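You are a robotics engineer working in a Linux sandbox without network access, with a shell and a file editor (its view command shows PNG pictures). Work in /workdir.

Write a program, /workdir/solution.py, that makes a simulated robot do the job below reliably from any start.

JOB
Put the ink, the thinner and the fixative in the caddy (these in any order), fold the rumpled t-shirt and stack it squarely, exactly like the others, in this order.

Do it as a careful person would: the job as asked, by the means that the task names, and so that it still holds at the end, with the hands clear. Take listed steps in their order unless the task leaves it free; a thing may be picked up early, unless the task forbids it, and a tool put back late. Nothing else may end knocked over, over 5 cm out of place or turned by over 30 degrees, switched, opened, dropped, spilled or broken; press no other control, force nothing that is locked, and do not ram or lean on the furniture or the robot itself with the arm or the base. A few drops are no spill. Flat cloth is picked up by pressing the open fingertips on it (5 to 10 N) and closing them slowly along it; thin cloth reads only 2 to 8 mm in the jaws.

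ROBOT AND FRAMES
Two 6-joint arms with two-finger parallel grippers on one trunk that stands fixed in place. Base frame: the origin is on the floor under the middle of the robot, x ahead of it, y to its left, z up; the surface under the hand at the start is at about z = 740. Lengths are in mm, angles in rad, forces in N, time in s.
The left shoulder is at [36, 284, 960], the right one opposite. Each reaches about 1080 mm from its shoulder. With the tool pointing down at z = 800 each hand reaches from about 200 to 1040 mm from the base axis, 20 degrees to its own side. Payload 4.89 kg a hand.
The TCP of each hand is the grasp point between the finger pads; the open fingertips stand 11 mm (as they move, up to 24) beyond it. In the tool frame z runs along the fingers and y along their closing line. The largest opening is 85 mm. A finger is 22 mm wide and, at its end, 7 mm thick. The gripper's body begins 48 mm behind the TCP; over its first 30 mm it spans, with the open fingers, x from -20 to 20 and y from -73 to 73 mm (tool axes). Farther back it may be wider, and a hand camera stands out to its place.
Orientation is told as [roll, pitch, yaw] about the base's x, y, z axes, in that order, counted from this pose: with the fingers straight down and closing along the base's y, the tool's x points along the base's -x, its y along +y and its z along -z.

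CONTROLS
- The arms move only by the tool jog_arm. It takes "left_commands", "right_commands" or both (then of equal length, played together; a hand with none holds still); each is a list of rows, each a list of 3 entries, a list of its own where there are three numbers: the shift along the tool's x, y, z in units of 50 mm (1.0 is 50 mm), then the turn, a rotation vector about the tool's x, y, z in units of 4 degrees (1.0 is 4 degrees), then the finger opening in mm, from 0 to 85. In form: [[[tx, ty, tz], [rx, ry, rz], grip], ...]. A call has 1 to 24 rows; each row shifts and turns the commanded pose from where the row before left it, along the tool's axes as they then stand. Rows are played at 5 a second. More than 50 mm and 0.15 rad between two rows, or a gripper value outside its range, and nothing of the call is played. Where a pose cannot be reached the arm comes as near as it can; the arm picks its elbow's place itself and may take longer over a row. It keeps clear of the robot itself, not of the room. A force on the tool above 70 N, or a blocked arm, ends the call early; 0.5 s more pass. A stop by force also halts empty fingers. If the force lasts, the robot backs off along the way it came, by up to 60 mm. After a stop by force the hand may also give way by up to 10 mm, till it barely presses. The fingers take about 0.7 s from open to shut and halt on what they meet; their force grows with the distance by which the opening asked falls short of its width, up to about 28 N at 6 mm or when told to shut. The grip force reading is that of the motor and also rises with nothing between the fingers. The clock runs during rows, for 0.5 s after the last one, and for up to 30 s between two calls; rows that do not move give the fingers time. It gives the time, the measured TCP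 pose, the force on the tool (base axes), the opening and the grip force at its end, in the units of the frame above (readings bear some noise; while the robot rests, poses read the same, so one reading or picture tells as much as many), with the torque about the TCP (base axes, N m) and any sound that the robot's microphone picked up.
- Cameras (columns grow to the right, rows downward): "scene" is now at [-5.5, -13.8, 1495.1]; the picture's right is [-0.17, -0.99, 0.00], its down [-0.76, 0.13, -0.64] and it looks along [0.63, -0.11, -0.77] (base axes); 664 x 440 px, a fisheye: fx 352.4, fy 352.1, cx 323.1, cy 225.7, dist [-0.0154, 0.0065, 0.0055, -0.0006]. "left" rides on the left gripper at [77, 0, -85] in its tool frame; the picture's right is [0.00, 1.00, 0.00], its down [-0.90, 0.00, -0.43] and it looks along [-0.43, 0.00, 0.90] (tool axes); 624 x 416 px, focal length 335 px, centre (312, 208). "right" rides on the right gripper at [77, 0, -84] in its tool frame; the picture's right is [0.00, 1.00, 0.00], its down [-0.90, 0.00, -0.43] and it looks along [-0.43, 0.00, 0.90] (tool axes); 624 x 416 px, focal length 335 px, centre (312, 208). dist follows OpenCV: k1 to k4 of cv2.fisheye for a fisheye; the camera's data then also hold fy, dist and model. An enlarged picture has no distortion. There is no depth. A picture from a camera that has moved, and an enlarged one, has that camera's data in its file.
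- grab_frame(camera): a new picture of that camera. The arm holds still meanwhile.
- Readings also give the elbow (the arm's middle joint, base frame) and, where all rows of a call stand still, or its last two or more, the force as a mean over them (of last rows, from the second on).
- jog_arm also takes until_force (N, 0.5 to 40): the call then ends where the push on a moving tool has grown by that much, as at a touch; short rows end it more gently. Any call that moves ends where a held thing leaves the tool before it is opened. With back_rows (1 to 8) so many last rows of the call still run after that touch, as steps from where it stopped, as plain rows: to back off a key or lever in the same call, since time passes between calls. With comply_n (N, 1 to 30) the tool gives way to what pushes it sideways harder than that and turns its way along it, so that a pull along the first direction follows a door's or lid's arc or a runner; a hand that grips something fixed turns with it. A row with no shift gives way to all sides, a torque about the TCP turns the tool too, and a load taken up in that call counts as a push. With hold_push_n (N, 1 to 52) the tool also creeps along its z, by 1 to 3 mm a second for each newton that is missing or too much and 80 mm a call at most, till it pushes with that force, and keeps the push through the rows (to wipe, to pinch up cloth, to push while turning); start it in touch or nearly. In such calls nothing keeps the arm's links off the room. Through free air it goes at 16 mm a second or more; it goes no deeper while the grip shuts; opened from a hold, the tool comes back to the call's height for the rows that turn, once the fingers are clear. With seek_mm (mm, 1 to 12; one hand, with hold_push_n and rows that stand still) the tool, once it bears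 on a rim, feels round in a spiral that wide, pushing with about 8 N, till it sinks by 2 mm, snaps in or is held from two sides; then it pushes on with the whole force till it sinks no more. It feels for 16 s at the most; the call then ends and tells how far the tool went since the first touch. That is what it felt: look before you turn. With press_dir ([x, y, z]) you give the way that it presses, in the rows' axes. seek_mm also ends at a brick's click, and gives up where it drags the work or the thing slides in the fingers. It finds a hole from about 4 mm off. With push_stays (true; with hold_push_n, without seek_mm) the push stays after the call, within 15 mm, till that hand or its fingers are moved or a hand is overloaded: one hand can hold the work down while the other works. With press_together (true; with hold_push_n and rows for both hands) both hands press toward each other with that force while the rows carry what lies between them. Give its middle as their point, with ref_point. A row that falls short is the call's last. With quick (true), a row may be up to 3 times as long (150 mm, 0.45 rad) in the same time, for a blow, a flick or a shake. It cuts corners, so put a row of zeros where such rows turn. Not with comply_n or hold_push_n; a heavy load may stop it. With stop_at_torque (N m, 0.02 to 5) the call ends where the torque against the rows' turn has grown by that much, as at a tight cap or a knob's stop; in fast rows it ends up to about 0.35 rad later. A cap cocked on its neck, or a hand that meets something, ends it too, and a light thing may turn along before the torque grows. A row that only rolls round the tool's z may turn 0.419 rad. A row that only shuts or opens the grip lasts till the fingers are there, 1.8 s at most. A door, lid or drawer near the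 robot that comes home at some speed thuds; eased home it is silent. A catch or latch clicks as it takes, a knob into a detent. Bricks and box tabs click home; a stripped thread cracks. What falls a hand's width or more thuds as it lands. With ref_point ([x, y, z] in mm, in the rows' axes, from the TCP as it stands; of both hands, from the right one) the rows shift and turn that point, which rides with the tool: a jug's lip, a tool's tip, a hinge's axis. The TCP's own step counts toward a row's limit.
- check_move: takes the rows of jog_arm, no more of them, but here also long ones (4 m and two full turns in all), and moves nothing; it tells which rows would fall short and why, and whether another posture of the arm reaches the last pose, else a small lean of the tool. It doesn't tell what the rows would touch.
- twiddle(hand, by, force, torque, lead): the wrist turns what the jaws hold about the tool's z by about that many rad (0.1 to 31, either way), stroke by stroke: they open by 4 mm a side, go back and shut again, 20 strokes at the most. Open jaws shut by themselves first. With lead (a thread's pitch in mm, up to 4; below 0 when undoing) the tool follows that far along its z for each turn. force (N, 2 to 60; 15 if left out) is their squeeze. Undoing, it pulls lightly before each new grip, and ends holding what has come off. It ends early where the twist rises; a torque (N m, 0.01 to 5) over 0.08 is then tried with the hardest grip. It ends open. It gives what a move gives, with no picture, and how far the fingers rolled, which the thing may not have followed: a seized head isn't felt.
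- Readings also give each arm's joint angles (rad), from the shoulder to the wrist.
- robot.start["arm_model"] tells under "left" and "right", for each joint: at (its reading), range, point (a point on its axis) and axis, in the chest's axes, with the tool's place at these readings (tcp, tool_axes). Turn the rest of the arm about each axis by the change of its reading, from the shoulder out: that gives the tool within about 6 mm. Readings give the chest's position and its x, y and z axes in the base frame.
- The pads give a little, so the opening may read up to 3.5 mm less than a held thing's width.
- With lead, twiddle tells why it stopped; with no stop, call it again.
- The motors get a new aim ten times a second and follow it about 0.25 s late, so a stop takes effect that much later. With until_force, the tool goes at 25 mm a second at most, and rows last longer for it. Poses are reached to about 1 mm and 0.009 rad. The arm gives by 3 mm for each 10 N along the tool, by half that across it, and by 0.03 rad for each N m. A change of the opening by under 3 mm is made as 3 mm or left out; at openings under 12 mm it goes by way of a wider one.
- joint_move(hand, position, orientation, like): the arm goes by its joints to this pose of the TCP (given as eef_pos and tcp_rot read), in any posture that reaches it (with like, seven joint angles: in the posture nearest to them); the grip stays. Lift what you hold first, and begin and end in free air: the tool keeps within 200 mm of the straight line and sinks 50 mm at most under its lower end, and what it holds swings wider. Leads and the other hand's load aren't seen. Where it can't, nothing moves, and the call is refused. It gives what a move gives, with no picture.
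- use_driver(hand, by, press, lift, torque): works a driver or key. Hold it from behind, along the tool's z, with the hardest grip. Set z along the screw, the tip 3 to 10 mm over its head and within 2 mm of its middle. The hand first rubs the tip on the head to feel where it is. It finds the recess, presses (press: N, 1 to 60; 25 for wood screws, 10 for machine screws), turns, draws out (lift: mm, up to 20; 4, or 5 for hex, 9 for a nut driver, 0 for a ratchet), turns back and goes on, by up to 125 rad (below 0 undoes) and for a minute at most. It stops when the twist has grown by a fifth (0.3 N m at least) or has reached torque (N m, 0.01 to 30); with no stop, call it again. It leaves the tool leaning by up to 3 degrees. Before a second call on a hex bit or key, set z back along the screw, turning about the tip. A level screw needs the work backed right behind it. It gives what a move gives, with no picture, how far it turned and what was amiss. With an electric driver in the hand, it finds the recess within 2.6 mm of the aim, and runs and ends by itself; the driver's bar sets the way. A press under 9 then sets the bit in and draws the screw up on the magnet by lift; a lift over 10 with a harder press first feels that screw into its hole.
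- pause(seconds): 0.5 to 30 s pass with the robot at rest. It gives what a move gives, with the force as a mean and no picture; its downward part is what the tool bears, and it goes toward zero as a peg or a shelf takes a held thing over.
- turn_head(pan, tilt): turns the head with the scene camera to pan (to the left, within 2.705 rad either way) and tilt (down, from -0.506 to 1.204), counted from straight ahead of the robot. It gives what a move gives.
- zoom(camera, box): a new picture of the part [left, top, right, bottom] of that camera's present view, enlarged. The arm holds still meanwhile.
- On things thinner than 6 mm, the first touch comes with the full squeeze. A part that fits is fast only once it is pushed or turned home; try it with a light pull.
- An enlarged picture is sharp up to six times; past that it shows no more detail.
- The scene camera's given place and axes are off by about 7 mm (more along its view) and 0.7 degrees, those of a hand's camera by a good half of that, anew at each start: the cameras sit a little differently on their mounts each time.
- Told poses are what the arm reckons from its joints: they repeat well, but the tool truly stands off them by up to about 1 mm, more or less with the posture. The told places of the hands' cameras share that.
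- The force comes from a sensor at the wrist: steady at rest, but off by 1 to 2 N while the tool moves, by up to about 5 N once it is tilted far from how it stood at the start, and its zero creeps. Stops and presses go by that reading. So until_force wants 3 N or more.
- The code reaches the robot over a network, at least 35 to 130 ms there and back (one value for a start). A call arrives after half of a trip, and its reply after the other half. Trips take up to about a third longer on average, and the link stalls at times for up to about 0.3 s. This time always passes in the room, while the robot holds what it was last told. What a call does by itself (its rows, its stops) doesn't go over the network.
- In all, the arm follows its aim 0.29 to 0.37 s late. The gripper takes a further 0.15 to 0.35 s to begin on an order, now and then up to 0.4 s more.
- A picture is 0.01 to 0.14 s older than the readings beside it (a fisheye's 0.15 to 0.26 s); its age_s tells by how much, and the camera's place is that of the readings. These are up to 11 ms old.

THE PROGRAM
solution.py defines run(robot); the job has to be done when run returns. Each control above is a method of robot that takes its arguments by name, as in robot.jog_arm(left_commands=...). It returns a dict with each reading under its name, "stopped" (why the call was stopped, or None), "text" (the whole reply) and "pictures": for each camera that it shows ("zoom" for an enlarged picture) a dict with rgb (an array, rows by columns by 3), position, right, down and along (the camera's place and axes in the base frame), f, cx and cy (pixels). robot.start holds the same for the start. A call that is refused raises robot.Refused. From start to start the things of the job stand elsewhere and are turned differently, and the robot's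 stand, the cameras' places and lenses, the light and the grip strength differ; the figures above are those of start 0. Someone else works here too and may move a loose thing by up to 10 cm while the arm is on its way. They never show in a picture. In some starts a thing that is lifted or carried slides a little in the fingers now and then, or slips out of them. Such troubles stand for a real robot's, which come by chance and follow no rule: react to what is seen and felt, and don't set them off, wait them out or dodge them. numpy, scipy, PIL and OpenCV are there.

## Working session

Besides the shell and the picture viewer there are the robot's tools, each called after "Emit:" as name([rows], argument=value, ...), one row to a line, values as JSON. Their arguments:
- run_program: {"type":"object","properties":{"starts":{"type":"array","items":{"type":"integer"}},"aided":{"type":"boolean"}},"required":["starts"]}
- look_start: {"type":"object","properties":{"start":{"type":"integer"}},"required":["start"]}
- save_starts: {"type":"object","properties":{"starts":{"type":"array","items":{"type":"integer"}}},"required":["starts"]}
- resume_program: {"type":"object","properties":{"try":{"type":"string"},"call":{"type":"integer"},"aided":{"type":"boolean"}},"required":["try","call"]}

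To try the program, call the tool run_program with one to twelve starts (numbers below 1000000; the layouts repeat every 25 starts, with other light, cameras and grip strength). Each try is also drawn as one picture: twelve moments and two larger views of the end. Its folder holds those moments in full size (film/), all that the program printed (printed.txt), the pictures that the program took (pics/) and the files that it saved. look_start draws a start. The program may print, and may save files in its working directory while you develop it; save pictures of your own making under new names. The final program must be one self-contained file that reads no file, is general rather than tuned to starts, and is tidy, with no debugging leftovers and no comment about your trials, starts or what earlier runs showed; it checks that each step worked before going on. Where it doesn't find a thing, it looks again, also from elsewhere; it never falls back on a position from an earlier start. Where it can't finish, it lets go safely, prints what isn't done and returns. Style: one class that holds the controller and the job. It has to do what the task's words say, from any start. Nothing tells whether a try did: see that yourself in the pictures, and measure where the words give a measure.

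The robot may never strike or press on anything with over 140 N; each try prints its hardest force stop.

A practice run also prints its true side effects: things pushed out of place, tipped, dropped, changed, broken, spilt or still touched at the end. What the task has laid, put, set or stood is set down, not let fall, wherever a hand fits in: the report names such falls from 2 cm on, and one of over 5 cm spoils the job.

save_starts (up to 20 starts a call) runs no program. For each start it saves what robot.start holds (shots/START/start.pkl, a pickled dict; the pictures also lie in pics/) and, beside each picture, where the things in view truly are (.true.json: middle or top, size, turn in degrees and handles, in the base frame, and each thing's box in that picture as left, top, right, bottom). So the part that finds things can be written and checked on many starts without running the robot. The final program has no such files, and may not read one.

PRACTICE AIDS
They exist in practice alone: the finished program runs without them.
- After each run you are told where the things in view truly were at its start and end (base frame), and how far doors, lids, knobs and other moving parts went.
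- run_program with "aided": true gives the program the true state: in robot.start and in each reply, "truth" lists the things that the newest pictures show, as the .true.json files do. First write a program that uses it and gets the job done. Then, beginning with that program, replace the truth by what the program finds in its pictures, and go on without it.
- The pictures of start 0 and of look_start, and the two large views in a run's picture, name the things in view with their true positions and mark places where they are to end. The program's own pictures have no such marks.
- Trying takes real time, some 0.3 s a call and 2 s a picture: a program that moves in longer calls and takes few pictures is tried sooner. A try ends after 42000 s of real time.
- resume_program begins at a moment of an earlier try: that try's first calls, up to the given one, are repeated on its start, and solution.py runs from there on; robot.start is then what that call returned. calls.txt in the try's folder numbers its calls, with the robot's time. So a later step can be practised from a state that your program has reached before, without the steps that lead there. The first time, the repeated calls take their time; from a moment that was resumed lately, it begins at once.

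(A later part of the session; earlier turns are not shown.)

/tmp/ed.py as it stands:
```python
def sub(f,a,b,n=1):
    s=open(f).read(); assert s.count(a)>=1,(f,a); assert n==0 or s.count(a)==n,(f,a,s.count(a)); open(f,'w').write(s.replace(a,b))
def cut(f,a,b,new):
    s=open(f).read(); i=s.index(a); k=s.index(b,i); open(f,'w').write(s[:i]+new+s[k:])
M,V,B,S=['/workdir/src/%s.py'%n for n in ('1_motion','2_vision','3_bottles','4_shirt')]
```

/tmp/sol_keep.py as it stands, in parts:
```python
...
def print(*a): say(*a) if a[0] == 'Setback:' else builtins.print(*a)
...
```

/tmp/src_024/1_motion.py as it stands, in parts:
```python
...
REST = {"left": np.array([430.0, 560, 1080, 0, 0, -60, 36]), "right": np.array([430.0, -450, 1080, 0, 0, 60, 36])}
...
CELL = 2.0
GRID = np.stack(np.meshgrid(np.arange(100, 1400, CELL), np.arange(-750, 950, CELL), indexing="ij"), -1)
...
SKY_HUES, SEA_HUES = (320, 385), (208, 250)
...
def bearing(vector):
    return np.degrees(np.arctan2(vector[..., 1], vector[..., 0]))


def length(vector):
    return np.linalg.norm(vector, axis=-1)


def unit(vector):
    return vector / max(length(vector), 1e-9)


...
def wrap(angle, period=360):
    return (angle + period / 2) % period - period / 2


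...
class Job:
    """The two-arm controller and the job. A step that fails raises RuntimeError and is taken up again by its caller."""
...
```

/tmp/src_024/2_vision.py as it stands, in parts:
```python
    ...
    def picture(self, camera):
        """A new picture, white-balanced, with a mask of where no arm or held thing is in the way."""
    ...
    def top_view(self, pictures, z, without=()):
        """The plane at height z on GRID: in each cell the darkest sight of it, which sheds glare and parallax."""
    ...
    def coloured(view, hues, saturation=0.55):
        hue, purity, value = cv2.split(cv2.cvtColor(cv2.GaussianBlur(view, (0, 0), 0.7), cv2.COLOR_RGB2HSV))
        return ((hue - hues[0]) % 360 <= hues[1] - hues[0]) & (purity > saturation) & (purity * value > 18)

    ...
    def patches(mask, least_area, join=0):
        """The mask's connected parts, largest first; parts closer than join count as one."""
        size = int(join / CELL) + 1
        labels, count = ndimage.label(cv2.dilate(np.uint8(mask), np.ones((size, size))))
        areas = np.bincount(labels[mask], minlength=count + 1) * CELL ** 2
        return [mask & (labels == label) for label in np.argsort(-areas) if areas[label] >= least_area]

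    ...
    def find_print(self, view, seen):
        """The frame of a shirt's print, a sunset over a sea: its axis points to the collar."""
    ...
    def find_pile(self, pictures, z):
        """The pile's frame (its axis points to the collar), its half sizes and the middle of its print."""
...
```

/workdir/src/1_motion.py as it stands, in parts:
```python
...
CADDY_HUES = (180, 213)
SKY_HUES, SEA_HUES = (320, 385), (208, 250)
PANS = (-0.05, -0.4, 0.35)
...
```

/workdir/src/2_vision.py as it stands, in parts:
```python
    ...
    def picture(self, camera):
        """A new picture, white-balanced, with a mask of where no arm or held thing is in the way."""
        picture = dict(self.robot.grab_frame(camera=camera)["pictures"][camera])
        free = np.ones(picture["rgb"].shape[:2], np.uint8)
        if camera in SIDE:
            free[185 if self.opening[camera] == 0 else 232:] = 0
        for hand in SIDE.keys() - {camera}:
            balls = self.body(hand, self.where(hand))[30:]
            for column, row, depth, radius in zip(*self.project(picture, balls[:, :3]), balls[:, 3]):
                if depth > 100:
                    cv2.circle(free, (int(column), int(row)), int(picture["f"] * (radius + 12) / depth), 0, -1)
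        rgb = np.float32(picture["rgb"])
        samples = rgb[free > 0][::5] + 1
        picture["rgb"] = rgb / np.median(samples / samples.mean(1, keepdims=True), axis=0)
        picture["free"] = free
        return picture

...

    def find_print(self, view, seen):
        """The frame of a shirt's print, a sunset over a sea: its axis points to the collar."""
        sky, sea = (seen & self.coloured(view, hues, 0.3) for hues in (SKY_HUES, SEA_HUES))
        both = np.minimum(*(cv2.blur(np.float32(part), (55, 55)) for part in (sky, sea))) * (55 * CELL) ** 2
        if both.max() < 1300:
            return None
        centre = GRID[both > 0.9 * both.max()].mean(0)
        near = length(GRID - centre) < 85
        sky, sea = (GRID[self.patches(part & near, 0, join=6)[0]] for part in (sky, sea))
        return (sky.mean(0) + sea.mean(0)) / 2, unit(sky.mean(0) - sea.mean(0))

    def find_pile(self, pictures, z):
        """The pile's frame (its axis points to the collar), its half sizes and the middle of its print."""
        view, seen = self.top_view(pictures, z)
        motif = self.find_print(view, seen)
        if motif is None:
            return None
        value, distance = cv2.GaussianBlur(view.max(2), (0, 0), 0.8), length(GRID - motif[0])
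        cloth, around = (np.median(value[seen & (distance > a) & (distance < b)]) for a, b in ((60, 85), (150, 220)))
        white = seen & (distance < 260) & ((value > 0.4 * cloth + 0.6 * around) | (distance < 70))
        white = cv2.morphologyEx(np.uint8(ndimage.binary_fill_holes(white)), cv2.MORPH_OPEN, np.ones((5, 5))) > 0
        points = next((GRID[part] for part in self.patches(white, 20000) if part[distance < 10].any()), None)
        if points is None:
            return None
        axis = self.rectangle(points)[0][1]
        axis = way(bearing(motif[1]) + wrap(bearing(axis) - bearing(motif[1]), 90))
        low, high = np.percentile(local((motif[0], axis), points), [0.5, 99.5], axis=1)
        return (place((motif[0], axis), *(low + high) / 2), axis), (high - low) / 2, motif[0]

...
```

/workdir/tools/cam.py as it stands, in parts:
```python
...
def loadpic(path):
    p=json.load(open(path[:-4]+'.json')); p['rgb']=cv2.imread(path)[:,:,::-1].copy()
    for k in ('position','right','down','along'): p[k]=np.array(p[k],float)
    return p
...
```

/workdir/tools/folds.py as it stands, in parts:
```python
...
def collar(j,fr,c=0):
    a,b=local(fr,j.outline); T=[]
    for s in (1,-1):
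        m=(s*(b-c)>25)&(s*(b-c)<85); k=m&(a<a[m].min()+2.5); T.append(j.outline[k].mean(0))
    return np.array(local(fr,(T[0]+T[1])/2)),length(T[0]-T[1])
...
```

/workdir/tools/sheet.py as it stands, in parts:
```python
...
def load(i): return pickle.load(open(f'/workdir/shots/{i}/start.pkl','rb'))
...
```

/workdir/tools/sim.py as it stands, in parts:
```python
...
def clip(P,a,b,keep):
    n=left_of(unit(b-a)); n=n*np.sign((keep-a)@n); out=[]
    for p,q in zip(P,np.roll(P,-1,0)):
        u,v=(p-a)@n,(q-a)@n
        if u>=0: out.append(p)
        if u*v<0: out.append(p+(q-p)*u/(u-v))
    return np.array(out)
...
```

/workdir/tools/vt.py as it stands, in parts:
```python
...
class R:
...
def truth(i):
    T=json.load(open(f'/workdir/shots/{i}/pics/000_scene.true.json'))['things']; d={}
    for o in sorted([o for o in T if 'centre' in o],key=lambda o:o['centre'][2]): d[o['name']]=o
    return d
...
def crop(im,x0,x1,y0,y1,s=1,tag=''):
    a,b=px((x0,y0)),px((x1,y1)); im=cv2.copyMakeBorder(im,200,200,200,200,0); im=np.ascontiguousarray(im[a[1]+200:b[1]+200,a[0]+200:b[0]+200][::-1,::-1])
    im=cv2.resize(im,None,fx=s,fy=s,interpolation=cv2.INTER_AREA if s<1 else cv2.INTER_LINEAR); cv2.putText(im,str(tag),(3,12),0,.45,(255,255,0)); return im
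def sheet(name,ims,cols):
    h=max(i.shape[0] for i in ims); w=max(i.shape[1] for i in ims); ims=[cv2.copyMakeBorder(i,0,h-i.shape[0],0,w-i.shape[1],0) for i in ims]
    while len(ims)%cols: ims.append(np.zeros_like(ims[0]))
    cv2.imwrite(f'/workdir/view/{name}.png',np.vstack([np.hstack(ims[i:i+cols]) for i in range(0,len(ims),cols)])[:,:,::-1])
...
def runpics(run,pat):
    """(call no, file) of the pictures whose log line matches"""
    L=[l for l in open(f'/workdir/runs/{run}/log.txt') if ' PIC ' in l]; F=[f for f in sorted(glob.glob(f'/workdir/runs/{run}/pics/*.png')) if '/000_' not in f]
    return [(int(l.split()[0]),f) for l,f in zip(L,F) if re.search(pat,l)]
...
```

```bash
cd /workdir && K=0 python3 tools/looks.py 024 a 1.5 -1 7 377 452 2>&1 | tail -3; cat tools/looks.py | head -40
```

```text
"""looks.py PRE OUT scale first last STARTS: every look at the shirt in the fold place's frame, with the grips that follow (dev logs)"""
import sys,re,os; exec(open('/workdir/tools/nolog.py').read())
def logged(run):
    F=[f for f in sorted(glob.glob(f'/workdir/runs/{run}/pics/*.png')) if '/000_' not in f]; G=[]; fp=None; prev=None
    for l in open(f'/workdir/runs/{run}/log.txt'):
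        m=re.match(r'(\d+) t=([\d.]+) (\S+) PIC (\d+) (\w+)',l)
        if m:
            if not(G and prev==m[3] and int(m[1])-G[-1]['n']<=2): G.append(dict(tag=m[3],f=[],marks=[],text=l))
            G[-1]['f'].append(F[int(m[4])-1]); G[-1].update(n=int(m[1]),t=float(m[2]),text=l if '{' in l else G[-1]['text']); prev=m[3]
        elif l.startswith('   fold_place'): v=[float(x) for x in re.findall(r'-?[\d.]+',l)]; fp=np.array(v[:2]),unit(np.array(v[2:4]))
        elif l.startswith('   room'):
            A=[[float(x) for x in a.split(',')] for a in re.findall(r'array\(\[([^\]]*)\]',l)]; g=[g for g in G if 'look_at_shirt' in g['tag']]
            if g: g[-1]['marks']+=[(np.array(a[:2]),np.array(b[:2]),a[5]) for a,b in zip(A[::2],A[1::2])]
    return G,fp
def rect(j,P,fr,a0,a1,b,z,s):
    A,B=np.arange(a1,a0,-s),np.arange(b,-b,-s); Q=place(fr,A[:,None,None],B[None,:,None]); Q=np.dstack([Q,np.full(Q.shape[:2],z)]); im=np.zeros(Q.shape,np.float32); best=np.full(Q.shape[:2],1e9)
    for p in P:
        c,r,_=j.project(p,Q); ok=cv2.remap(p['free'],c,r,cv2.INTER_NEAREST)>0; d=np.where(ok,length(Q[...,:2]-p['position'][:2]),1e9); t=d<best; im[t]=cv2.remap(np.float32(p['rgb']),c,r,cv2.INTER_CUBIC)[t]; best=np.minimum(best,d)
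    return u8(im*215/np.percentile(im,95)),lambda p:(int((b-local(fr,p)[1])/s),int((a1-local(fr,p)[0])/s))
if __name__=='__main__':
    pre,out,s,k0,k1=sys.argv[1:6]; s=float(s); rows=[]
    for st in sys.argv[6:]:
        run=f'{pre}_start{st}'; j=Job(R(load(int(st)%25))); G,fp=logged(run); row=[]
        L=[g for g in G if 'look_at_shirt/survey' in g['tag']]; i=[i for i,g in enumerate(L[:-1]) if g["tag"].startswith("flatten") and L[i+1]["tag"].startswith("fold_sides")][int(os.environ.get("K",0))]
        for g in L[max(i+int(k0),0):i+int(k1)]:
            im,px_=rect(j,[getpic(j,f) for f in g['f']],fp,-50,490,270,748,s)
            for a,b,yaw in g['marks']:
                cv2.line(im,px_(a+18*left_of(way(yaw))),px_(a-18*left_of(way(yaw))),(255,0,0),1); cv2.circle(im,px_(b),3,(0,0,255),-1)
            cv2.putText(im,'%s %d'%(st,g['t']),(3,12),0,.45,(255,255,0)); row.append(im)
        rows.append(row)
    n=max(map(len,rows))
    if n<=2: sheet(out,sum(rows,[]),int(1900/rows[0][0].shape[1])//n*n)
    else: sheet(out,sum([r+[r[0]*0]*(n-len(r)) for r in rows],[]),n)
```

```bash
cd /workdir && python3 - <<'E'
import glob,cv2,numpy as np
ims=[]
for st in (452,377):
    for f in sorted(glob.glob(f'runs/024_start{st}/f[0-9]*.png')):
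        im=cv2.imread(f); im=cv2.resize(im,None,fx=.8,fy=.8); cv2.putText(im,f'{st} '+f.split('/')[-1][:-4],(3,14),0,.45,(0,255,255)); ims.append(im)
H=max(i.shape[0] for i in ims); ims=[cv2.copyMakeBorder(i,0,H-i.shape[0],0,0,0) for i in ims]; c=8; ims+=[ims[0]*0]*(-len(ims)%c)
cv2.imwrite('view/b.png',np.vstack([np.hstack(ims[i:i+c]) for i in range(0,len(ims),c)]))
E
for s in 452 377; do cat runs/024_start$s/printed.txt | head; grep -n 'collar_offset\|stack_fault [0-9]\|   packet\|drawn\|end_corners' runs/024_start$s/log.txt | cut -c1-200; done
```

```text
Setback at 376 s: the packet is not as long as the pile.
fault 22
end 793 5303
193:   end_corners [[439.9  61.4] [429.5 -63.5]]
210:   drawn [-33.8  29.7] (array([652.9, 262.1]), array([ 0.9, -0.4])) (array([622.1, 288.2]), array([ 0.9, -0.4]))
211:   end_corners [[447.3  60.1] [436.7 -63.6]]
212:   end_corners [[447.3  60.1] [436.7 -63.6]]
417:   end_corners [[430.8  71.4] [406.  -67.7]]
434:   drawn [-40.8  18.9] (array([672.6, 274.1]), array([ 0.9, -0.4])) (array([638.3, 289.9]), array([ 0.9, -0.4]))
435:   end_corners [[435.   67.1] [412.9 -66.3]]
436:   end_corners [[435.   67.1] [412.9 -66.3]]
453:   packet 251.06788057628606 [array([-90.3,  85.9]), array([-99.8,  96.1]), array([-102.2,  101.8])]
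454:   end_corners [[215.5  78.8] [227.9 -78. ]]
471:   collar_offset None
474:   collar_offset None
fault 25
cut
end 903 5498
193:   end_corners [[439.1  63.4] [433.5 -61.9]]
210:   drawn [-23.4  38.4] (array([654.1, 258.1]), array([ 0.9, -0.4])) (array([636.5, 293.8]), array([ 0.9, -0.4]))
211:   end_corners [[454.8  65.6] [439.6 -68.8]]
228:   drawn [-44.5   6.4] (array([636.5, 293.8]), array([ 0.9, -0.4])) (array([598.1, 298.3]), array([ 0.9, -0.4]))
229:   end_corners [[447.3  65. ] [440.5 -58.6]]
247:   packet 224.63314094869602 [array([-100.1,  109.4]), array([-103.7,  113.4]), array([-104.5,  105.3])]
248:   end_corners [[199.1  81.1] [197.3 -80.5]]
265:   collar_offset None
268:   collar_offset ((-2.9418211464350392), (4.535028475964811))
471:   end_corners [[422.   70.5] [426.6 -46.9]]
488:   drawn [-21.   39.8] (array([671. , 273.5]), array([ 0.9, -0.4])) (array([660.4, 312.9]), array([ 0.9, -0.5]))
489:   end_corners [[430.2  69.9] [438.2 -61.1]]
506:   drawn [-30.7  32.9] (array([660.4, 312.9]), array([ 0.9, -0.5])) (array([634. , 337.3]), array([ 0.9, -0.5]))
507:   end_corners [[427.   77.4] [433.6 -53.1]]
525:   packet 226.4255398762661 [array([-74.2, 105.7]), array([-82.5, 108.9]), array([-95.9,  99.9])]
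526:   end_corners [[206.3  73.4] [199.9 -71.8]]
543:   collar_offset None
546:   collar_offset ((3.7895160136506334), (29.648826353639127))
```

View /workdir/view/b.png

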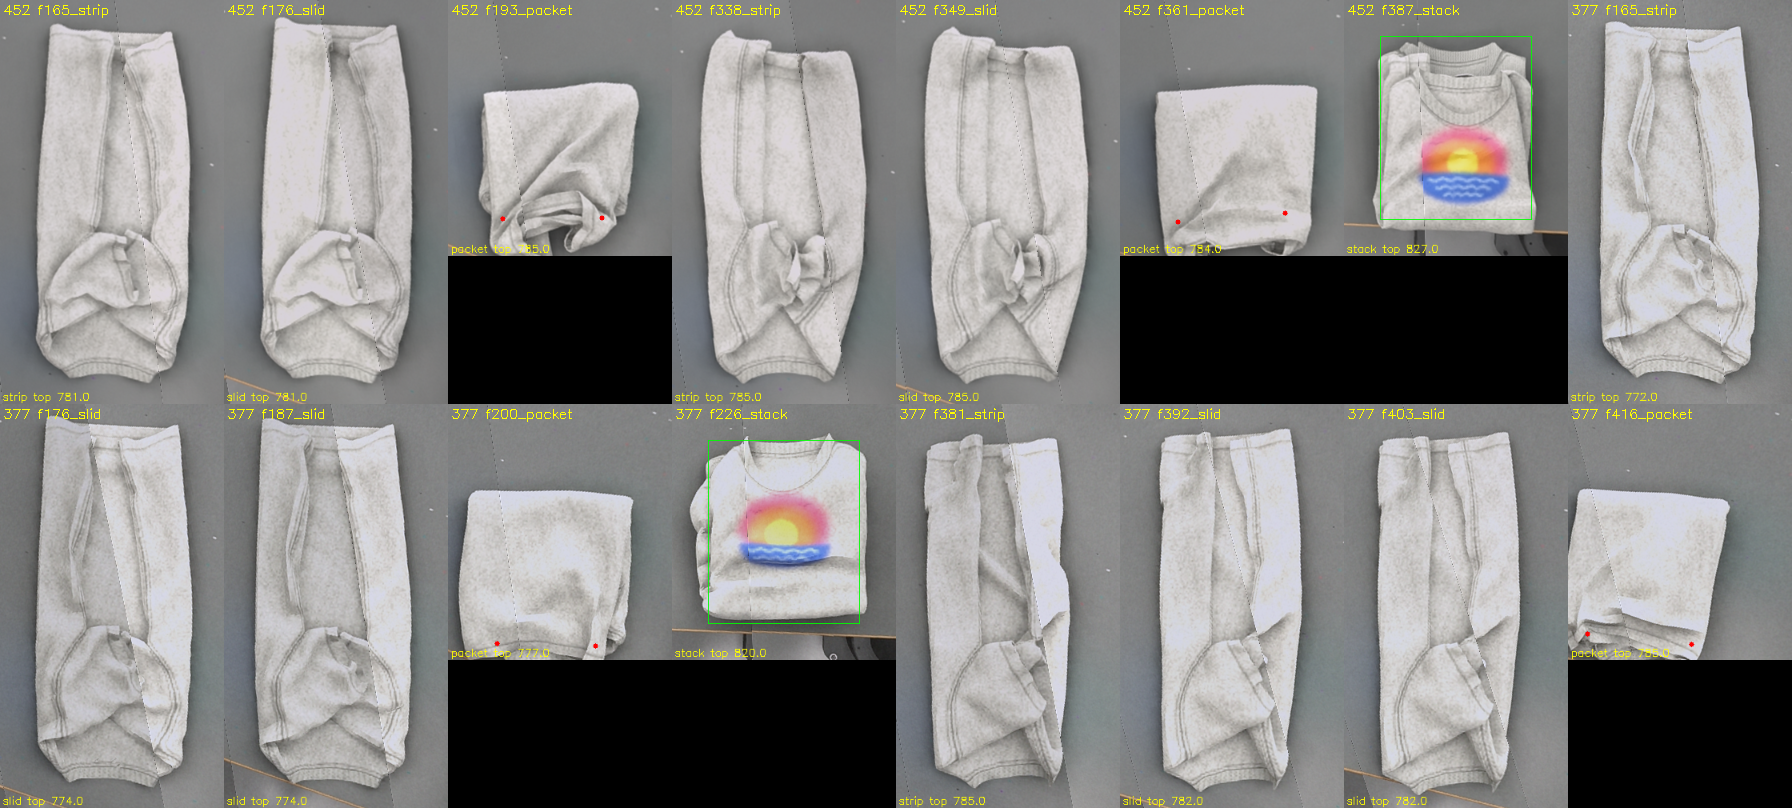

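```bash
cd /workdir && cat > /tmp/p1.py <<'E'
exec(open('/tmp/ed.py').read())
sub(M,"SKY_HUES, SEA_HUES = (320, 385), (208, 250)","SKY_HUES, SEA_HUES = (285, 440), (192, 255)")
sub(V,'''        picture["rgb"] = rgb / np.median(samples / samples.mean(1, keepdims=True), axis=0)
''','''        cast = np.median(samples / samples.mean(1, keepdims=True), axis=0)
        picture["rgb"] = np.minimum(rgb / cast, 255 / cast.max())
''')
cut(V,"    def find_print(self","    def find_pile(self",'''    def find_print(self, view, seen):
        """The frame of a shirt's print, a sunset over a sea: its axis points to the collar."""
        sky, sea = (seen & self.coloured(view, hues, 0.18) for hues in (SKY_HUES, SEA_HUES))
        both = np.minimum(*(cv2.blur(np.float32(part), (55, 55)) for part in (sky / 2, sea))) * (55 * CELL) ** 2
        if both.max() < 1700:
            return None
        near = length(GRID - GRID[both > 0.9 * both.max()].mean(0)) < 85
        sky, sea = (GRID[self.patches(part & near, 0, join=6)[0]] for part in (sky, sea))
        return np.vstack([sky, sea]).mean(0), unit(sky.mean(0) - sea.mean(0))

''')
E
python3 /tmp/p1.py; cat > /tmp/pr2.py <<'E'
exec(open('/workdir/tools/vt.py').read())
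import os,cam
old={}; exec(''.join(open(f).read() for f in sorted(glob.glob('/tmp/src_024/[0-9]*.py'))),old)
def gp(j,f,g,op=60):
    c=f.split('_')[-1][:-4]; p=dict(loadpic(f)); p['rgb']=np.uint8(np.clip(p['rgb']*g,0,255)); j.robot.next=p; j.opening[c]=op; j.where=lambda h:REST[h]; return j.picture(c)
def scores(j,P,z,c):
    view,seen=j.top_view(P,z); sky,sea=(seen&j.coloured(view,h,.18) for h in (SKY_HUES,SEA_HUES)); both=np.minimum(*(cv2.blur(np.float32(p),(55,55)) for p in (sky/2,sea)))*110**2
    near=length(GRID-c)<130; return both[near].max(),both[~near].max()
if __name__=='__main__':
  for run in sorted(glob.glob('/workdir/runs/02[1-4]_start*'))[int(sys.argv[1])::2]:
    run=run.split('/')[-1]; st=int(run.split('start')[1]); j=Job(R(load(st%25))); o=old['Job'](R(load(st%25)))
    if os.path.exists(f'/workdir/runs/{run}/log.txt'): S=[runpics(run,'overview')[0][1]]; H=[f for n,f in runpics(run,'measure_pile/survey')[:2]]
    else: S=sorted(glob.glob(f'/workdir/runs/{run}/pics/*_scene.png'))[1:2]; H=[]
    t=[v for k,v in truth(st%25).items() if 'pile' in k or 'folded' in k or 'stack' in k]
    out=f'{run[4:]:9s}'
    for F,z in ((S,775),(H,777)):
        if not F: continue
        ref=o.find_pile([gp(o,f,1) for f in F],z) or j.find_pile([gp(j,f,1) for f in F],z)
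        if ref is None: out+=' NOREF'; continue
        top=np.percentile(loadpic(F[0])['rgb'].min(2),98.5)
        for g in (.7,1,max(1,300/top),max(1,345/top)):
            P=[gp(j,f,g) for f in F]; n=j.find_pile(P,z); a,b=scores(j,P,z,ref[0][0])
            out+=' |%4d %4d '%(a,b)+('NONE     ' if n is None else '%2.0f %2.0f %2.0f'%(length(n[0][0]-ref[0][0]),abs(wrap(bearing(n[0][1])-bearing(ref[0][1]))),np.abs(n[1]-ref[1]).max()))
        out+=' ||'
    print(out,flush=True)
E
(python3 /tmp/pr2.py 0 > /tmp/o0.txt 2>&1 & python3 /tmp/pr2.py 1 > /tmp/o1.txt 2>&1; wait); cat /tmp/o0.txt /tmp/o1.txt
```

```text
start275  |3160  748  0  0  0 |3156  860  0  0  0 |2656  892  0  1  1 |1202  924 NONE      || |3172  852  0  0  0 |3154  916  0  0  0 |2344  940  0  0  0 | 791  930 NONE      ||
start277  |3300  815  0  0  0 |3295  954  0  0  0 |2614 1024  1  0  2 |1104 1064 NONE      || |3352  872  0  0  0 |3354  972  0  0  0 |2844 1034  0  0  0 |1576 1036 NONE      ||
start279  |3294  948  0  0  0 |3294 1030  0  0  0 |2924 1052  1  0  1 |2448 1054  1  0  1 || |3228  634  0  0  0 |3230  692  0  0  0 |2454  712  1  0  1 |1442  700 NONE      ||
start283  |3118  696  0  0  0 |3116  754  0  0  0 |2552  764  1  0  1 |1492  752 NONE      || |3260  708  0  0  0 |3253  814  0  0  0 |2112  852  1  0  1 | 759  854 NONE      ||
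start286  |3364  756  1  0  1 |3366  890  0  0  0 |3018 1004  1  1  1 |2664  996  1  1  1 || |3188  946  0  0  0 |3184 1030  0  0  0 |2604 1068  1  0  1 |1896 1078  0  0  0 ||
start296  |3359  926  0  0  0 |3352 1010  0  0  0 |2794 1068  0  0  1 |1724 1042  1  0  2 || |3324  264  0  0  0 |3324  264  0  0  0 |2716  207  1  1  1 |1634  124 NONE      ||
start302  |3403  826  0  0  0 |3403  962  0  0  0 |2956 1036  0  1  1 |2280 1078  1  2  2 || |3344  870  0  0  0 |3344  934  0  0  0 |2808  956  0  0  0 |2660  948  0  0  0 ||
start313  |3356  775  0  0  0 |3356  960  0  0  0 |2806 1008  0  0  1 |2188 1030  0  0  2 || |3310  630  0  0  0 |3307  730  0  0  0 |2784  766  1  0  1 |2272  766  1  0  1 ||
start315  |3334  650  0  0  0 |3339  772  0  0  0 |3080  860  1  0  1 |2776  868  0  0  1 || |3290  236  0  0  0 |3307  236  0  0  0 |2826  164  1  0  1 |2472  152  1  0  1 ||
start317  |3392  854  0  0  0 |3392 1012  0  0  0 |2770 1136  1  2  2 |1416 1160 NONE      || |3306  714  0  0  0 |3306  759  0  0  0 |2702  807  0  0  1 |2140  810  0  1  0 ||
start319  |3304  762  0  0  0 |3304  890  0  0  0 |2886  964  1  0  1 |2464  981  1  0  2 || |3278  320  0  0  0 |3278  358  0  0  0 |2612  395  0  0  2 |1738  395  1  0  1 ||
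start321  |3316  823  0  0  0 |3314  936  0  0  0 |2674 1030  0  0  1 |1956 1005  1  0  2 || |3184  124  0  0  0 |3182  128  0  0  0 |2524   84  1  2  1 |1722   60  1  0  1 ||
start307  |3304  965  0  0  0 |3304 1074  0  0  0 |2528 1052  0  0  2 |1268  920 NONE      || |3194  965  0  0  0 |3196 1084  0  0  0 |2434 1124  1  0  1 |1380 1114 NONE      ||
start311  |3339  670  0  0  0 |3338  834  0  0  0 |3128  912  0  0  2 |2828  932  0  0  2 || |3292 1026  0  0  0 |3285 1090  0  0  0 |2624 1108  1  0  1 |1861 1106  1  0  1 ||
start327  |3442  830  0  0  0 |3442  976  0  0  0 |2838 1052  1  1  1 |1448 1078 NONE      || |3300  856  0  0  0 |3295  914  0  0  0 |2622  984  0  0  0 |1966 1002  0  0  0 ||
start336  |3320  820  0  0  0 |3314  928  0  0  0 |2918  972  1  0  1 |2466  994  1  0  2 || |3282  942  0  0  0 |3282  992  0  0  0 |2396 1018  0  0  0 |1446 1012 NONE      ||
start348  |3164  540  0  0  0 |3162  584  0  0  0 |2142  608  1  0  2 | 614  616 NONE      || |3176  224  0  0  0 |3160  220  0  0  0 |1963  124  0  0  0 | 538   86 NONE      ||
start355  |3348  926  0  0  0 |3346 1140  0  0  0 |2964 1224  0  0  1 |2580 1216  1  1  2 || |3268  882  0  0  0 |3270  980  0  0  0 |2764 1038  0  2  1 |2254 1034  0  1  1 ||
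start377  |3316  962  0  0  0 |3312 1044  0  0  0 |2542 1070  0  1  1 | 754 1088 NONE      || |3380  934  0  0  0 |3380  994  0  0  0 |2614 1013  1  1  1 |1116 1012 NONE      ||
start386  |3295  802  0  0  0 |3294  904  0  0  0 |2932  960  1  0  1 |2472  981  1  0  1 || |3170  922  0  0  0 |3167 1000  0  0  0 |2648 1032  1  1  0 |1893 1042  0  0  0 ||
start396  |3412 1008  0  0  0 |3390 1056  0  0  0 |2772 1096  0  0  1 |1450 1098 NONE      || |3284  220  0  0  0 |3288  220  0  0  0 |2544  142  0  0  1 |1494   80 NONE      ||
start402  |3268  828  0  0  0 |3260  920  0  0  0 |2584  964  1  1  1 |1314  952 NONE      || NOREF
start421  |3330  804  0  0  0 |3332  968  0  0  0 |2564 1042  0  0  2 |1136 1034 NONE      || |3221  228  0  0  0 |3214  228  0  0  0 |2546  207  1  0  1 |1510  160 NONE      ||
start446  |3317  870  0  0  0 |3314 1013  0  0  0 |2960 1124  0  1  1 |2594 1162  1  0  2 || |3307  191  0  0  0 |3324  191  0  0  0 |2828  103  1  0  1 |2460   84  2  3  1 ||
start276  |3186  336  0  0  0 |3186  426  0  0  0 |2828  458  1  1  1 |2408  476  1  2  1 || |3108  807  0  0  0 |3102  874  0  0  0 |2434  888  1  2  1 | 860  878 NONE      ||
start278  |3412  654  0  0  0 |3416  774  0  0  0 |2958  786  1  0  1 |2492  766  1  0  1 || |3250  744  0  0  0 |3252  876  0  0  0 |2866  936  1  0  1 |2286  938  0  0  2 ||
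start281  |3330  254  0  0  0 |3330  368  0  0  0 |2994  424  0  0  0 |2550  456  0  0  2 || |3243  672  0  0  0 |3243  750  0  0  0 |2598  778  1  1  1 |1460  782 NONE      ||
start284  |3349  280  0  0  0 |3348  430  0  0  0 |2938  498  0  0  1 |2454  520  0  1  2 || |3266  350  0  0  0 |3262  414  0  0  0 |2672  434  0  0  0 |1592  438 NONE      ||
start287  |3295  775  0  0  0 |3295  900  0  0  0 |2842  964  1  1  1 |2392  997  1  0  2 || |3298  226  0  0  0 |3295  308  0  0  0 |2626  266  1  0  1 |1567  268 NONE      ||
start298  |3256  628  0  0  0 |3256  660  0  0  0 |1430  672 NONE      | 368  674 NONE      || |3208  212  0  0  0 |3208  212  0  0  0 |1044  120 NONE      | 224   92 NONE      ||
start305  |3270 1164  0  0  0 |3263 1220  0  0  0 |2660 1230  1  1  1 |1526 1204 NONE      || |3049  956  0  0  0 |3052 1032  0  0  0 |2606 1038  1  0  1 |1202 1040 NONE      ||
start314  |3359  724  0  0  0 |3344  788  0  0  0 |3028  807  1  0  1 |2652  788  1  0  2 || |3218 1058  0  0  0 |3211 1186  0  0  0 |2642 1220  0  0  0 |1860 1216  0  0  0 ||
start316  |3224  742  0  0  0 |3218  815  0  0  0 |2746  831  0  1  1 |2122  815  0  0  2 || |3290  402  0  0  0 |3288  456  0  0  0 |2750  474  1  0  1 |1920  478  1  2  1 ||
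start318  |3386  212  0  0  0 |3380  366  0  0  0 |2916  472  1  0  1 |2516  464  1  0  2 || |3334  540  0  0  0 |3338  598  0  0  0 |2560  676  1  0  1 |1580  680 NONE      ||
start320  |3403  770  0  0  0 |3410  936  0  0  0 |2868  968  0  0  1 |2052 1054  1  1  2 || |3268  678  1  0  1 |3278  772  0  0  0 |2820  830  1  0  1 |2496  818  1  2  1 ||
start323  |3368  548  0  0  0 |3364  632  0  0  0 |2850  660  0  1  1 |2276  674  0  0  2 || |3243  132  0  0  0 |3246  128  0  0  0 |2630   80  1  0  1 |1838   60  2  0  2 ||
start310  |3322  662  0  0  0 |3317  798  0  0  0 |2990  878  1  1  1 |2588  902  0  0  1 || |3234  276  0  0  0 |3231  316  0  0  0 |2524  207  0  0  0 |1526  180 NONE      ||
start322  |3336  823  0  0  0 |3334  950  0  0  0 |2816 1036  1  0  1 |2306 1046 101 11 86 || |3268  272  0  0  0 |3268  286  0  0  0 |2462  302  1  0  1 |1490  300 NONE      ||
start330  |3334 1086  0  0  0 |3332 1218  0  0  0 |2974 1236  1  2  2 |2564 1240  1  2  2 || |3218  856  0  0  0 |3218  992  0  0  0 |2528 1042  1  1  1 |1631 1040 NONE      ||
start346  |3376  864  0  0  0 |3378  960  0  0  0 |2766 1013  0  0  2 |1898 1021  0  0  2 || |3300  264  0  0  0 |3302  264  0  0  0 |2874  228  1  0  1 |2568  180  1  0  1 ||
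start352  |3327  831  0  0  0 |3327  940  0  0  0 |2730 1010  0  0  1 |1504 1038 NONE      || |3348  884  0  0  0 |3344  960  0  0  0 |2756  981  0  0  0 |1890  980  0  1  0 ||
start371  |3270  932  0  0  0 |3266 1008  0  0  0 |2622 1056  0  0  1 |1004  996 NONE      || |3211  264  0  0  0 |3208  264  0  0  0 |2850  224  1  1  1 |2308  172  1  1  1 ||
start380  |3262  964  0  0  0 |3262 1146  0  0  0 |2796 1186  0  1  1 |2114 1200  0  0  2 || |3298  850  0  0  0 |3294  964  0  0  0 |2652 1004  1  2  1 |1562 1008 NONE      ||
start390  |3376  700  0  0  0 |3371  822  0  0  0 |2992  858  0  0  1 |2582  876  0  0  2 || |3228  220  0  0  0 |3228  272  0  0  0 |2686  244  0  0  1 |2344  186  0  0  1 ||
start398  |3348  516  0  0  0 |3348  644  0  0  0 |2826  788  0  0  1 |2184  728  1  1  2 || |3314  180  0  0  0 |3310  180  0  0  0 |2760  144  1  0  1 |1986   84  1  0  1 ||
start405  |3388 1052  0  0  0 |3384 1164  0  0  0 |3004 1182  0  0  1 |2614 1214  0  0  2 || |3288  910  0  0  0 |3290 1042  0  0  0 |2588 1116  1  0  1 |1567 1126 NONE      ||
start427  |2888  906  0  1  1 |2888  950  0  0  0 |1834  988  1  0  2 | 395 1020 NONE      ||
start452  |3416  910  0  0  0 |3412 1042  0  0  0 |2766 1064  1  0  2 |1412 1080 NONE      || |3344  791  0  0  0 |3320  850  0  0  0 |2670  896  0  0  1 |1582  896 NONE      ||
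```

```bash
cd /workdir && cat > /tmp/pr3.py <<'E'
exec(open('/tmp/pr2.py').read().split("if __name__")[0])
run='024_start402'; j=Job(R(load(2))); H=[f for n,f in runpics(run,'measure_pile/survey')]; print(H)
P=[gp(j,f,1) for f in H[:2]]; print(scores(j,P,777,np.array([515,27.])), j.find_print(*j.top_view(P,777)))
view,seen=j.top_view(P,777); sky,sea=(seen&j.coloured(view,h,.18) for h in (SKY_HUES,SEA_HUES)); near=length(GRID-[515,27])<80
print((sky&near).sum()*4,(sea&near).sum()*4)
hue,pur,val=cv2.split(cv2.cvtColor(cv2.GaussianBlur(view,(0,0),.7),cv2.COLOR_RGB2HSV))
for lo in (.1,.18,.3): print('    ',np.histogram(hue[near&(pur>lo)],np.arange(0,361,10))[0]*4)
sheet('a',[loadpic(H[0])['rgb'],loadpic(H[1])['rgb'],crop(u8(view),380,650,-110,160,3),crop(u8(np.dstack([sky,0*sky,sea])*255.),380,650,-110,160,3)],4)
E
python3 /tmp/pr3.py
```

```text
['/workdir/runs/024_start402/pics/086_left.png', '/workdir/runs/024_start402/pics/088_left.png', '/workdir/runs/024_start402/pics/094_left.png', '/workdir/runs/024_start402/pics/096_left.png']
(np.float32(1662.0), np.float32(965.99994)) None
3324 2768
     [  80  104  112  172  212 1480 1328    0    0    0    0    0    0    0    0    0    0    0    0  360 1660 1248  112   44   44   32    8   36   16   32  868  300  184  108  112   68]
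     [   0    0    0  112  204 1460 1292    0    0    0    0    0    0    0    0    0    0    0    0   56 1388 1152  104   32   24   24    8   12    8    8   96  116   28    4    4    0]
     [  0   0   0   0   0 732 420   0   0   0   0   0   0   0   0   0   0   0   0   0 836 928  48   0   0   0   0   0   0   0   0   0   0   0   0   0]
```

```bash
cd /workdir && python3 - <<'E'
exec(open('/tmp/ed.py').read())
sub(V,"self.coloured(view, hues, 0.18) for hues in (SKY_HUES","self.coloured(view, hues, 0.12) for hues in (SKY_HUES")
sub(V,"both.max() < 1700","both.max() < 1500")
E
sed -i 's/coloured(view,h,.18)/coloured(view,h,.12)/; s/for g in (.7,1,max(1,300\/top),max(1,345\/top))/for g in (.7,1,max(1,335\/top))/' /tmp/pr2.py
(python3 /tmp/pr2.py 0 > /tmp/o0.txt 2>&1 & python3 /tmp/pr2.py 1 > /tmp/o1.txt 2>&1; wait); cat /tmp/o0.txt /tmp/o1.txt
```

```text
start275  |3334  764  0  0  0 |3336  886  0  0  0 |2546  970  0  1  2 || |3330  854  0  0  0 |3324  932  0  0  0 |1810  968  0  0  0 ||
start277  |3434  815  0  0  0 |3448  988  0  0  0 |1756 1190  0  1  3 || |3398  872  0  0  0 |3470  973  0  0  0 |2226 1048  0  0  0 ||
start279  |3454  948  0  0  0 |3474 1074  0  0  0 |2826 1166  1  1  1 || |3359  634  0  0  0 |3380  694  0  0  0 |2218  736  1  0  1 ||
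start283  |3278  748  0  0  0 |3285  876  0  0  0 |2396  950  1  1  2 || |3388  708  0  0  0 |3394  815  0  0  0 |1414  882 NONE      ||
start286  |3444  756  1  0  1 |3526  900  0  0  0 |2960 1110  1  1  1 || |3284  946  0  0  0 |3332 1032  0  0  0 |2504 1080  0  0  0 ||
start296  |3472  952  0  0  0 |3477 1096  0  0  0 |2646 1180  0  0  2 || |3412  274  0  0  0 |3426  296  0  0  0 |2510  168  0  0  0 ||
start302  |3476  826  0  0  0 |3512  968  0  0  0 |2882 1196  1  1  2 || |3420  870  0  0  0 |3428  938  0  0  0 |2726  970  1  0  0 ||
start313  |3450  775  0  0  0 |3504  965  0  0  0 |2704 1148  0  0  2 || |3392  630  0  0  0 |3432  730  0  0  0 |2726  782  1  0  1 ||
start315  |3384  650  0  0  0 |3466  775  0  0  0 |3000  948  0  0  1 || |3332  236  0  0  0 |3420  268  0  0  0 |2770  164  1  0  1 ||
start317  |3460  854  0  0  0 |3536 1016  0  0  0 |2232 1326  1  0  2 || |3406  714  0  0  0 |3462  762  0  0  0 |2628  834  0  0  0 ||
start319  |3402  762  0  0  0 |3460  900  0  0  0 |2808 1116  1  0  2 || |3359  320  0  0  0 |3413  360  0  0  0 |2522  411  1  0  1 ||
start321  |3402  823  0  0  0 |3445  997  0  0  0 |2576 1152  0  1  2 || |3260  140  0  0  0 |3304  152  0  0  0 |2428  262  1  0  1 ||
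start307  |3496  965  0  0  0 |3506 1088  0  0  0 |2144 1116  1  0  2 || |3326  965  0  0  0 |3332 1088  0  0  0 |2078 1142  2  4  1 ||
start311  |3454  670  0  0  0 |3486  834  0  0  0 |3056  996  0  0  2 || |3392 1026  0  0  0 |3422 1090  0  0  0 |2540 1128  1  0  1 ||
start327  |3524  830  0  0  0 |3553  984  0  0  0 |2284 1192  0  0  2 || |3380  856  0  0  0 |3400  914  0  0  0 |2556 1016  0  0  0 ||
start336  |3470  822  0  0  0 |3480  970  0  0  0 |2862 1108  1  0  2 || |3418  942  0  0  0 |3432  992  0  0  0 |2034 1018  1  0  1 ||
start348  |3368  552  0  0  0 |3378  660  0  0  0 |1562  754 83  2 82 || |3356  256  0  0  0 |3342  248  0  0  0 |1348  130 NONE      ||
start355  |3424  926  0  0  0 |3482 1152  0  0  0 |2880 1396  0  0  1 || |3386  882  0  0  0 |3410  981  0  0  0 |2668 1052  0  1  1 ||
start377  |3466  978  0  0  0 |3472 1168  0  0  0 |1928 1256  0  0  2 || |3488  934  0  0  0 |3490  996  0  0  0 |2362 1024  1  1  1 ||
start386  |3440  802  0  0  0 |3458  930  0  0  0 |2854 1092  1  0  1 || |3304  922  0  0  0 |3312 1000  0  0  0 |2530 1042  1  1  0 ||
start396  |3541 1016  0  0  0 |3534 1158  0  0  0 |2438 1228  0  0  2 || |3406  256  0  0  0 |3413  256  0  0  0 |2424  144  1  2  0 ||
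start402  |3426  828  0  0  0 |3430  972  0  0  0 |2268 1076  1  0  3 || |2938  926  0  0  0 |2480  992  0  0  0 |  16  948 NONE      ||
start421  |3388  804  0  0  0 |3460 1000  0  0  0 |2232 1188  1  0  2 || |3370  248  0  0  0 |3384  252  0  0  0 |2486  207  1  0  1 ||
start446  |3410  870  0  0  0 |3454 1040  0  0  0 |2904 1274  1  0  1 || |3354  199  0  0  0 |3416  212  0  0  0 |2744  220  2  3  1 ||
start276  |3330  336  0  0  0 |3332  486  0  0  0 |2746  606  1  2  1 || |3263  807  0  0  0 |3266  882  0  0  0 |1880  922  1  0  1 ||
start278  |3509  654  0  0  0 |3556  791  0  0  0 |2864  962  1  0  1 || |3358  744  0  0  0 |3390  880  0  0  0 |2706  956  0  0  2 ||
start281  |3482  260  0  0  0 |3504  436  0  0  0 |2898  524  1  1  1 || |3392  672  0  0  0 |3406  752  0  0  0 |2426  796  1  1  2 ||
start284  |3508  280  0  0  0 |3536  508  0  0  0 |2854  642  0  0  2 || |3371  350  0  0  0 |3386  415  0  0  0 |2538  450  2  2  0 ||
start287  |3418  775  0  0  0 |3445  924  0  0  0 |2770 1124  1  0  1 || |3416  226  0  0  0 |3426  336  0  0  0 |2462  272  1  0  1 ||
start298  |3413  632  0  0  0 |3426  728  0  0  0 |1008  798 NONE      || |3368  240  0  0  0 |3384  240  0  0  0 | 842  108 NONE      ||
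start305  |3440 1168  0  0  0 |3445 1348  0  0  0 |2520 1412  1  2  2 || |3243  957  0  0  0 |3234 1052  0  0  0 |2464 1076  1  0  1 ||
start314  |3484  724  0  0  0 |3506  826  0  0  0 |2958  950  1  0  2 || |3358 1058  0  0  0 |3374 1188  0  0  0 |2530 1260  0  1  0 ||
start316  |3349  746  0  0  0 |3354  884  0  0  0 |2640  954  1  1  2 || |3416  402  0  0  0 |3428  460  0  0  0 |2642  496  1  2  1 ||
start318  |3450  212  0  0  0 |3518  386  0  0  0 |2818  880  1  0  2 || |3376  540  0  0  0 |3477  598  0  0  0 |2378  690  1  0  1 ||
start320  |3482  770  0  0  0 |3566  970  0  0  0 |2752 1170  1  0  1 || |3334  678  1  0  1 |3418  774  0  0  0 |2758  850  1  2  1 ||
start323  |3466  548  0  0  0 |3496  664  0  0  0 |2766  782  0  0  2 || |3364  156  0  0  0 |3384  203  0  0  0 |2524   90  2  0  2 ||
start310  |3426  662  0  0  0 |3466  806  0  0  0 |2914  992  0  0  1 || |3366  276  0  0  0 |3390  330  0  0  0 |2394  203  0  0  0 ||
start322  |3456  828  0  0  0 |3477  976  0  0  0 |2708 1170 86  0 80 || |3378  272  0  0  0 |3410  292  0  0  0 |2254  334  1  0  1 ||
start330  |3486 1086  0  0  0 |3496 1292  0  0  0 |2906 1408  1  2  2 || |3344  856  0  0  0 |3380  996  0  0  0 |2412 1062  1  0  1 ||
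start346  |3486  874  0  0  0 |3496 1030  0  0  0 |2640 1144  0  0  2 || |3400  284  0  0  0 |3418  304  0  0  0 |2814  304  1  0  1 ||
start352  |3435  831  0  0  0 |3435  956  0  0  0 |2324 1138  1  0  2 || |3435  884  0  0  0 |3444  965  0  0  0 |2632 1005  0  0  0 ||
start371  |3438  978  0  0  0 |3452 1110  0  0  0 |2424 1186  1  0  2 || |3384  288  0  0  0 |3388  300  0  0  0 |2806  220  1  1  1 ||
start380  |3420  964  0  0  0 |3438 1204  0  0  0 |2696 1372  0  0  2 || |3442  850  0  0  0 |3450  964  0  0  0 |2506 1034  1  2  1 ||
start390  |3518  700  0  0  0 |3526  854  0  0  0 |2908  976  0  0  2 || |3359  220  0  0  0 |3386  292  0  0  0 |2620  244  0  0  1 ||
start398  |3416  516  0  0  0 |3499  644  0  0  0 |2738  904  1  1  2 || |3384  203  0  0  0 |3435  212  0  0  0 |2580  230  1  0  1 ||
start405  |3509 1052  0  0  0 |3521 1220  0  0  0 |2930 1370  0  0  2 || |3402  910  0  0  0 |3422 1044  0  0  0 |2474 1152  0  0  2 ||
start427  |3176  928  0  1  1 |3188 1054  0  0  0 | 848 1154 NONE      ||
start452  |3540  910  0  0  0 |3556 1088  0  0  0 |2380 1212  2  1  3 || |3467  791  0  0  0 |3466  854  0  0  0 |2514  904  0  0  1 ||
```

```bash
cd /workdir && cat /tmp/land.py; grep -c 'collar_offset None' runs/02[234]_*/log.txt | grep -v ':0'; grep -h 'collar_offset' runs/024*/log.txt | cut -c1-80
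```

```text
import sys,re; sys.argv=['x']+sys.argv[1:]
exec(open('/workdir/tools/looks.py').read().split("if __name__")[0])
ims=[]
for run in sys.argv[1:]:
    j=Job(R(load(int(run.split('start')[1])%25))); F=[f for f in sorted(glob.glob(f'/workdir/runs/{run}/pics/*.png')) if '/000_' not in f]; row=[]
    for l in open(f'/workdir/runs/{run}/log.txt'):
        m=re.match(r'(\d+) t=([\d.]+) (\S+) PIC (\d+) (\w+)',l)
        if m and m[5]=='scene' and m[3].startswith('stack') and ('landing' in m[3] or not row): row.append(F[int(m[4])-1])
    P=[getpic(j,f) for f in row]
    for p in P: p['free'][:]=1
    pile=j.find_pile([P[0]],TABLE+41)
    for p in (P+[None]*5)[:5]:
        if p is None: ims.append(ims[-1]*0); continue
        im,_=rect(j,[p],pile[0],-170,190,170,TABLE+(41 if p is P[0] else 65),1.0); cv2.putText(im,run[-3:],(3,12),0,.45,(255,255,0)); ims.append(im)
sheet('a',ims,5)
runs/022_start302/log.txt:2
runs/022_start323/log.txt:2
runs/023_start307/log.txt:2
runs/024_start377/log.txt:2
runs/024_start421/log.txt:2
runs/024_start452/log.txt:2
   collar_offset None
   collar_offset ((-2.9418211464350392), (4.535028475964811))
   collar_offset None
   collar_offset ((3.7895160136506334), (29.648826353639127))
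   collar_offset ((16.857117595331605), (24.21051354632886))
   collar_offset ((-0.40386876029386976), (1.158103565571364))
   collar_offset ((10.390944411603947), (-6.554190492455384))
   collar_offset ((-1.4198593742669505), (-7.098937713004007))
   collar_offset ((1.280185590113863), (38.39211621337997))
   collar_offset ((1.4205607542018015), (6.879124864576706))
   collar_offset ((-4.293725661957994), (26.045310747486393))
   collar_offset ((1.0754392417528642), (6.406155873872242))
   collar_offset ((8.067934444578395), (18.53663155927055))
   collar_offset ((1.8370708436154075), (-1.8543055887921986))
   collar_offset ((-2.65592083061404), (-11.850300555028216))
   collar_offset ((-22.53098579293433), (49.303182306967585))
   collar_offset None
   collar_offset None
   collar_offset ((-3.969284124249482), (12.82928716211199))
   collar_offset None
   collar_offset None
```

```bash
cd /workdir && python3 /tmp/land.py 024_start452 024_start421 024_start377 024_start390 022_start302 2>&1 | tail -3
```

```text
(no output)
```

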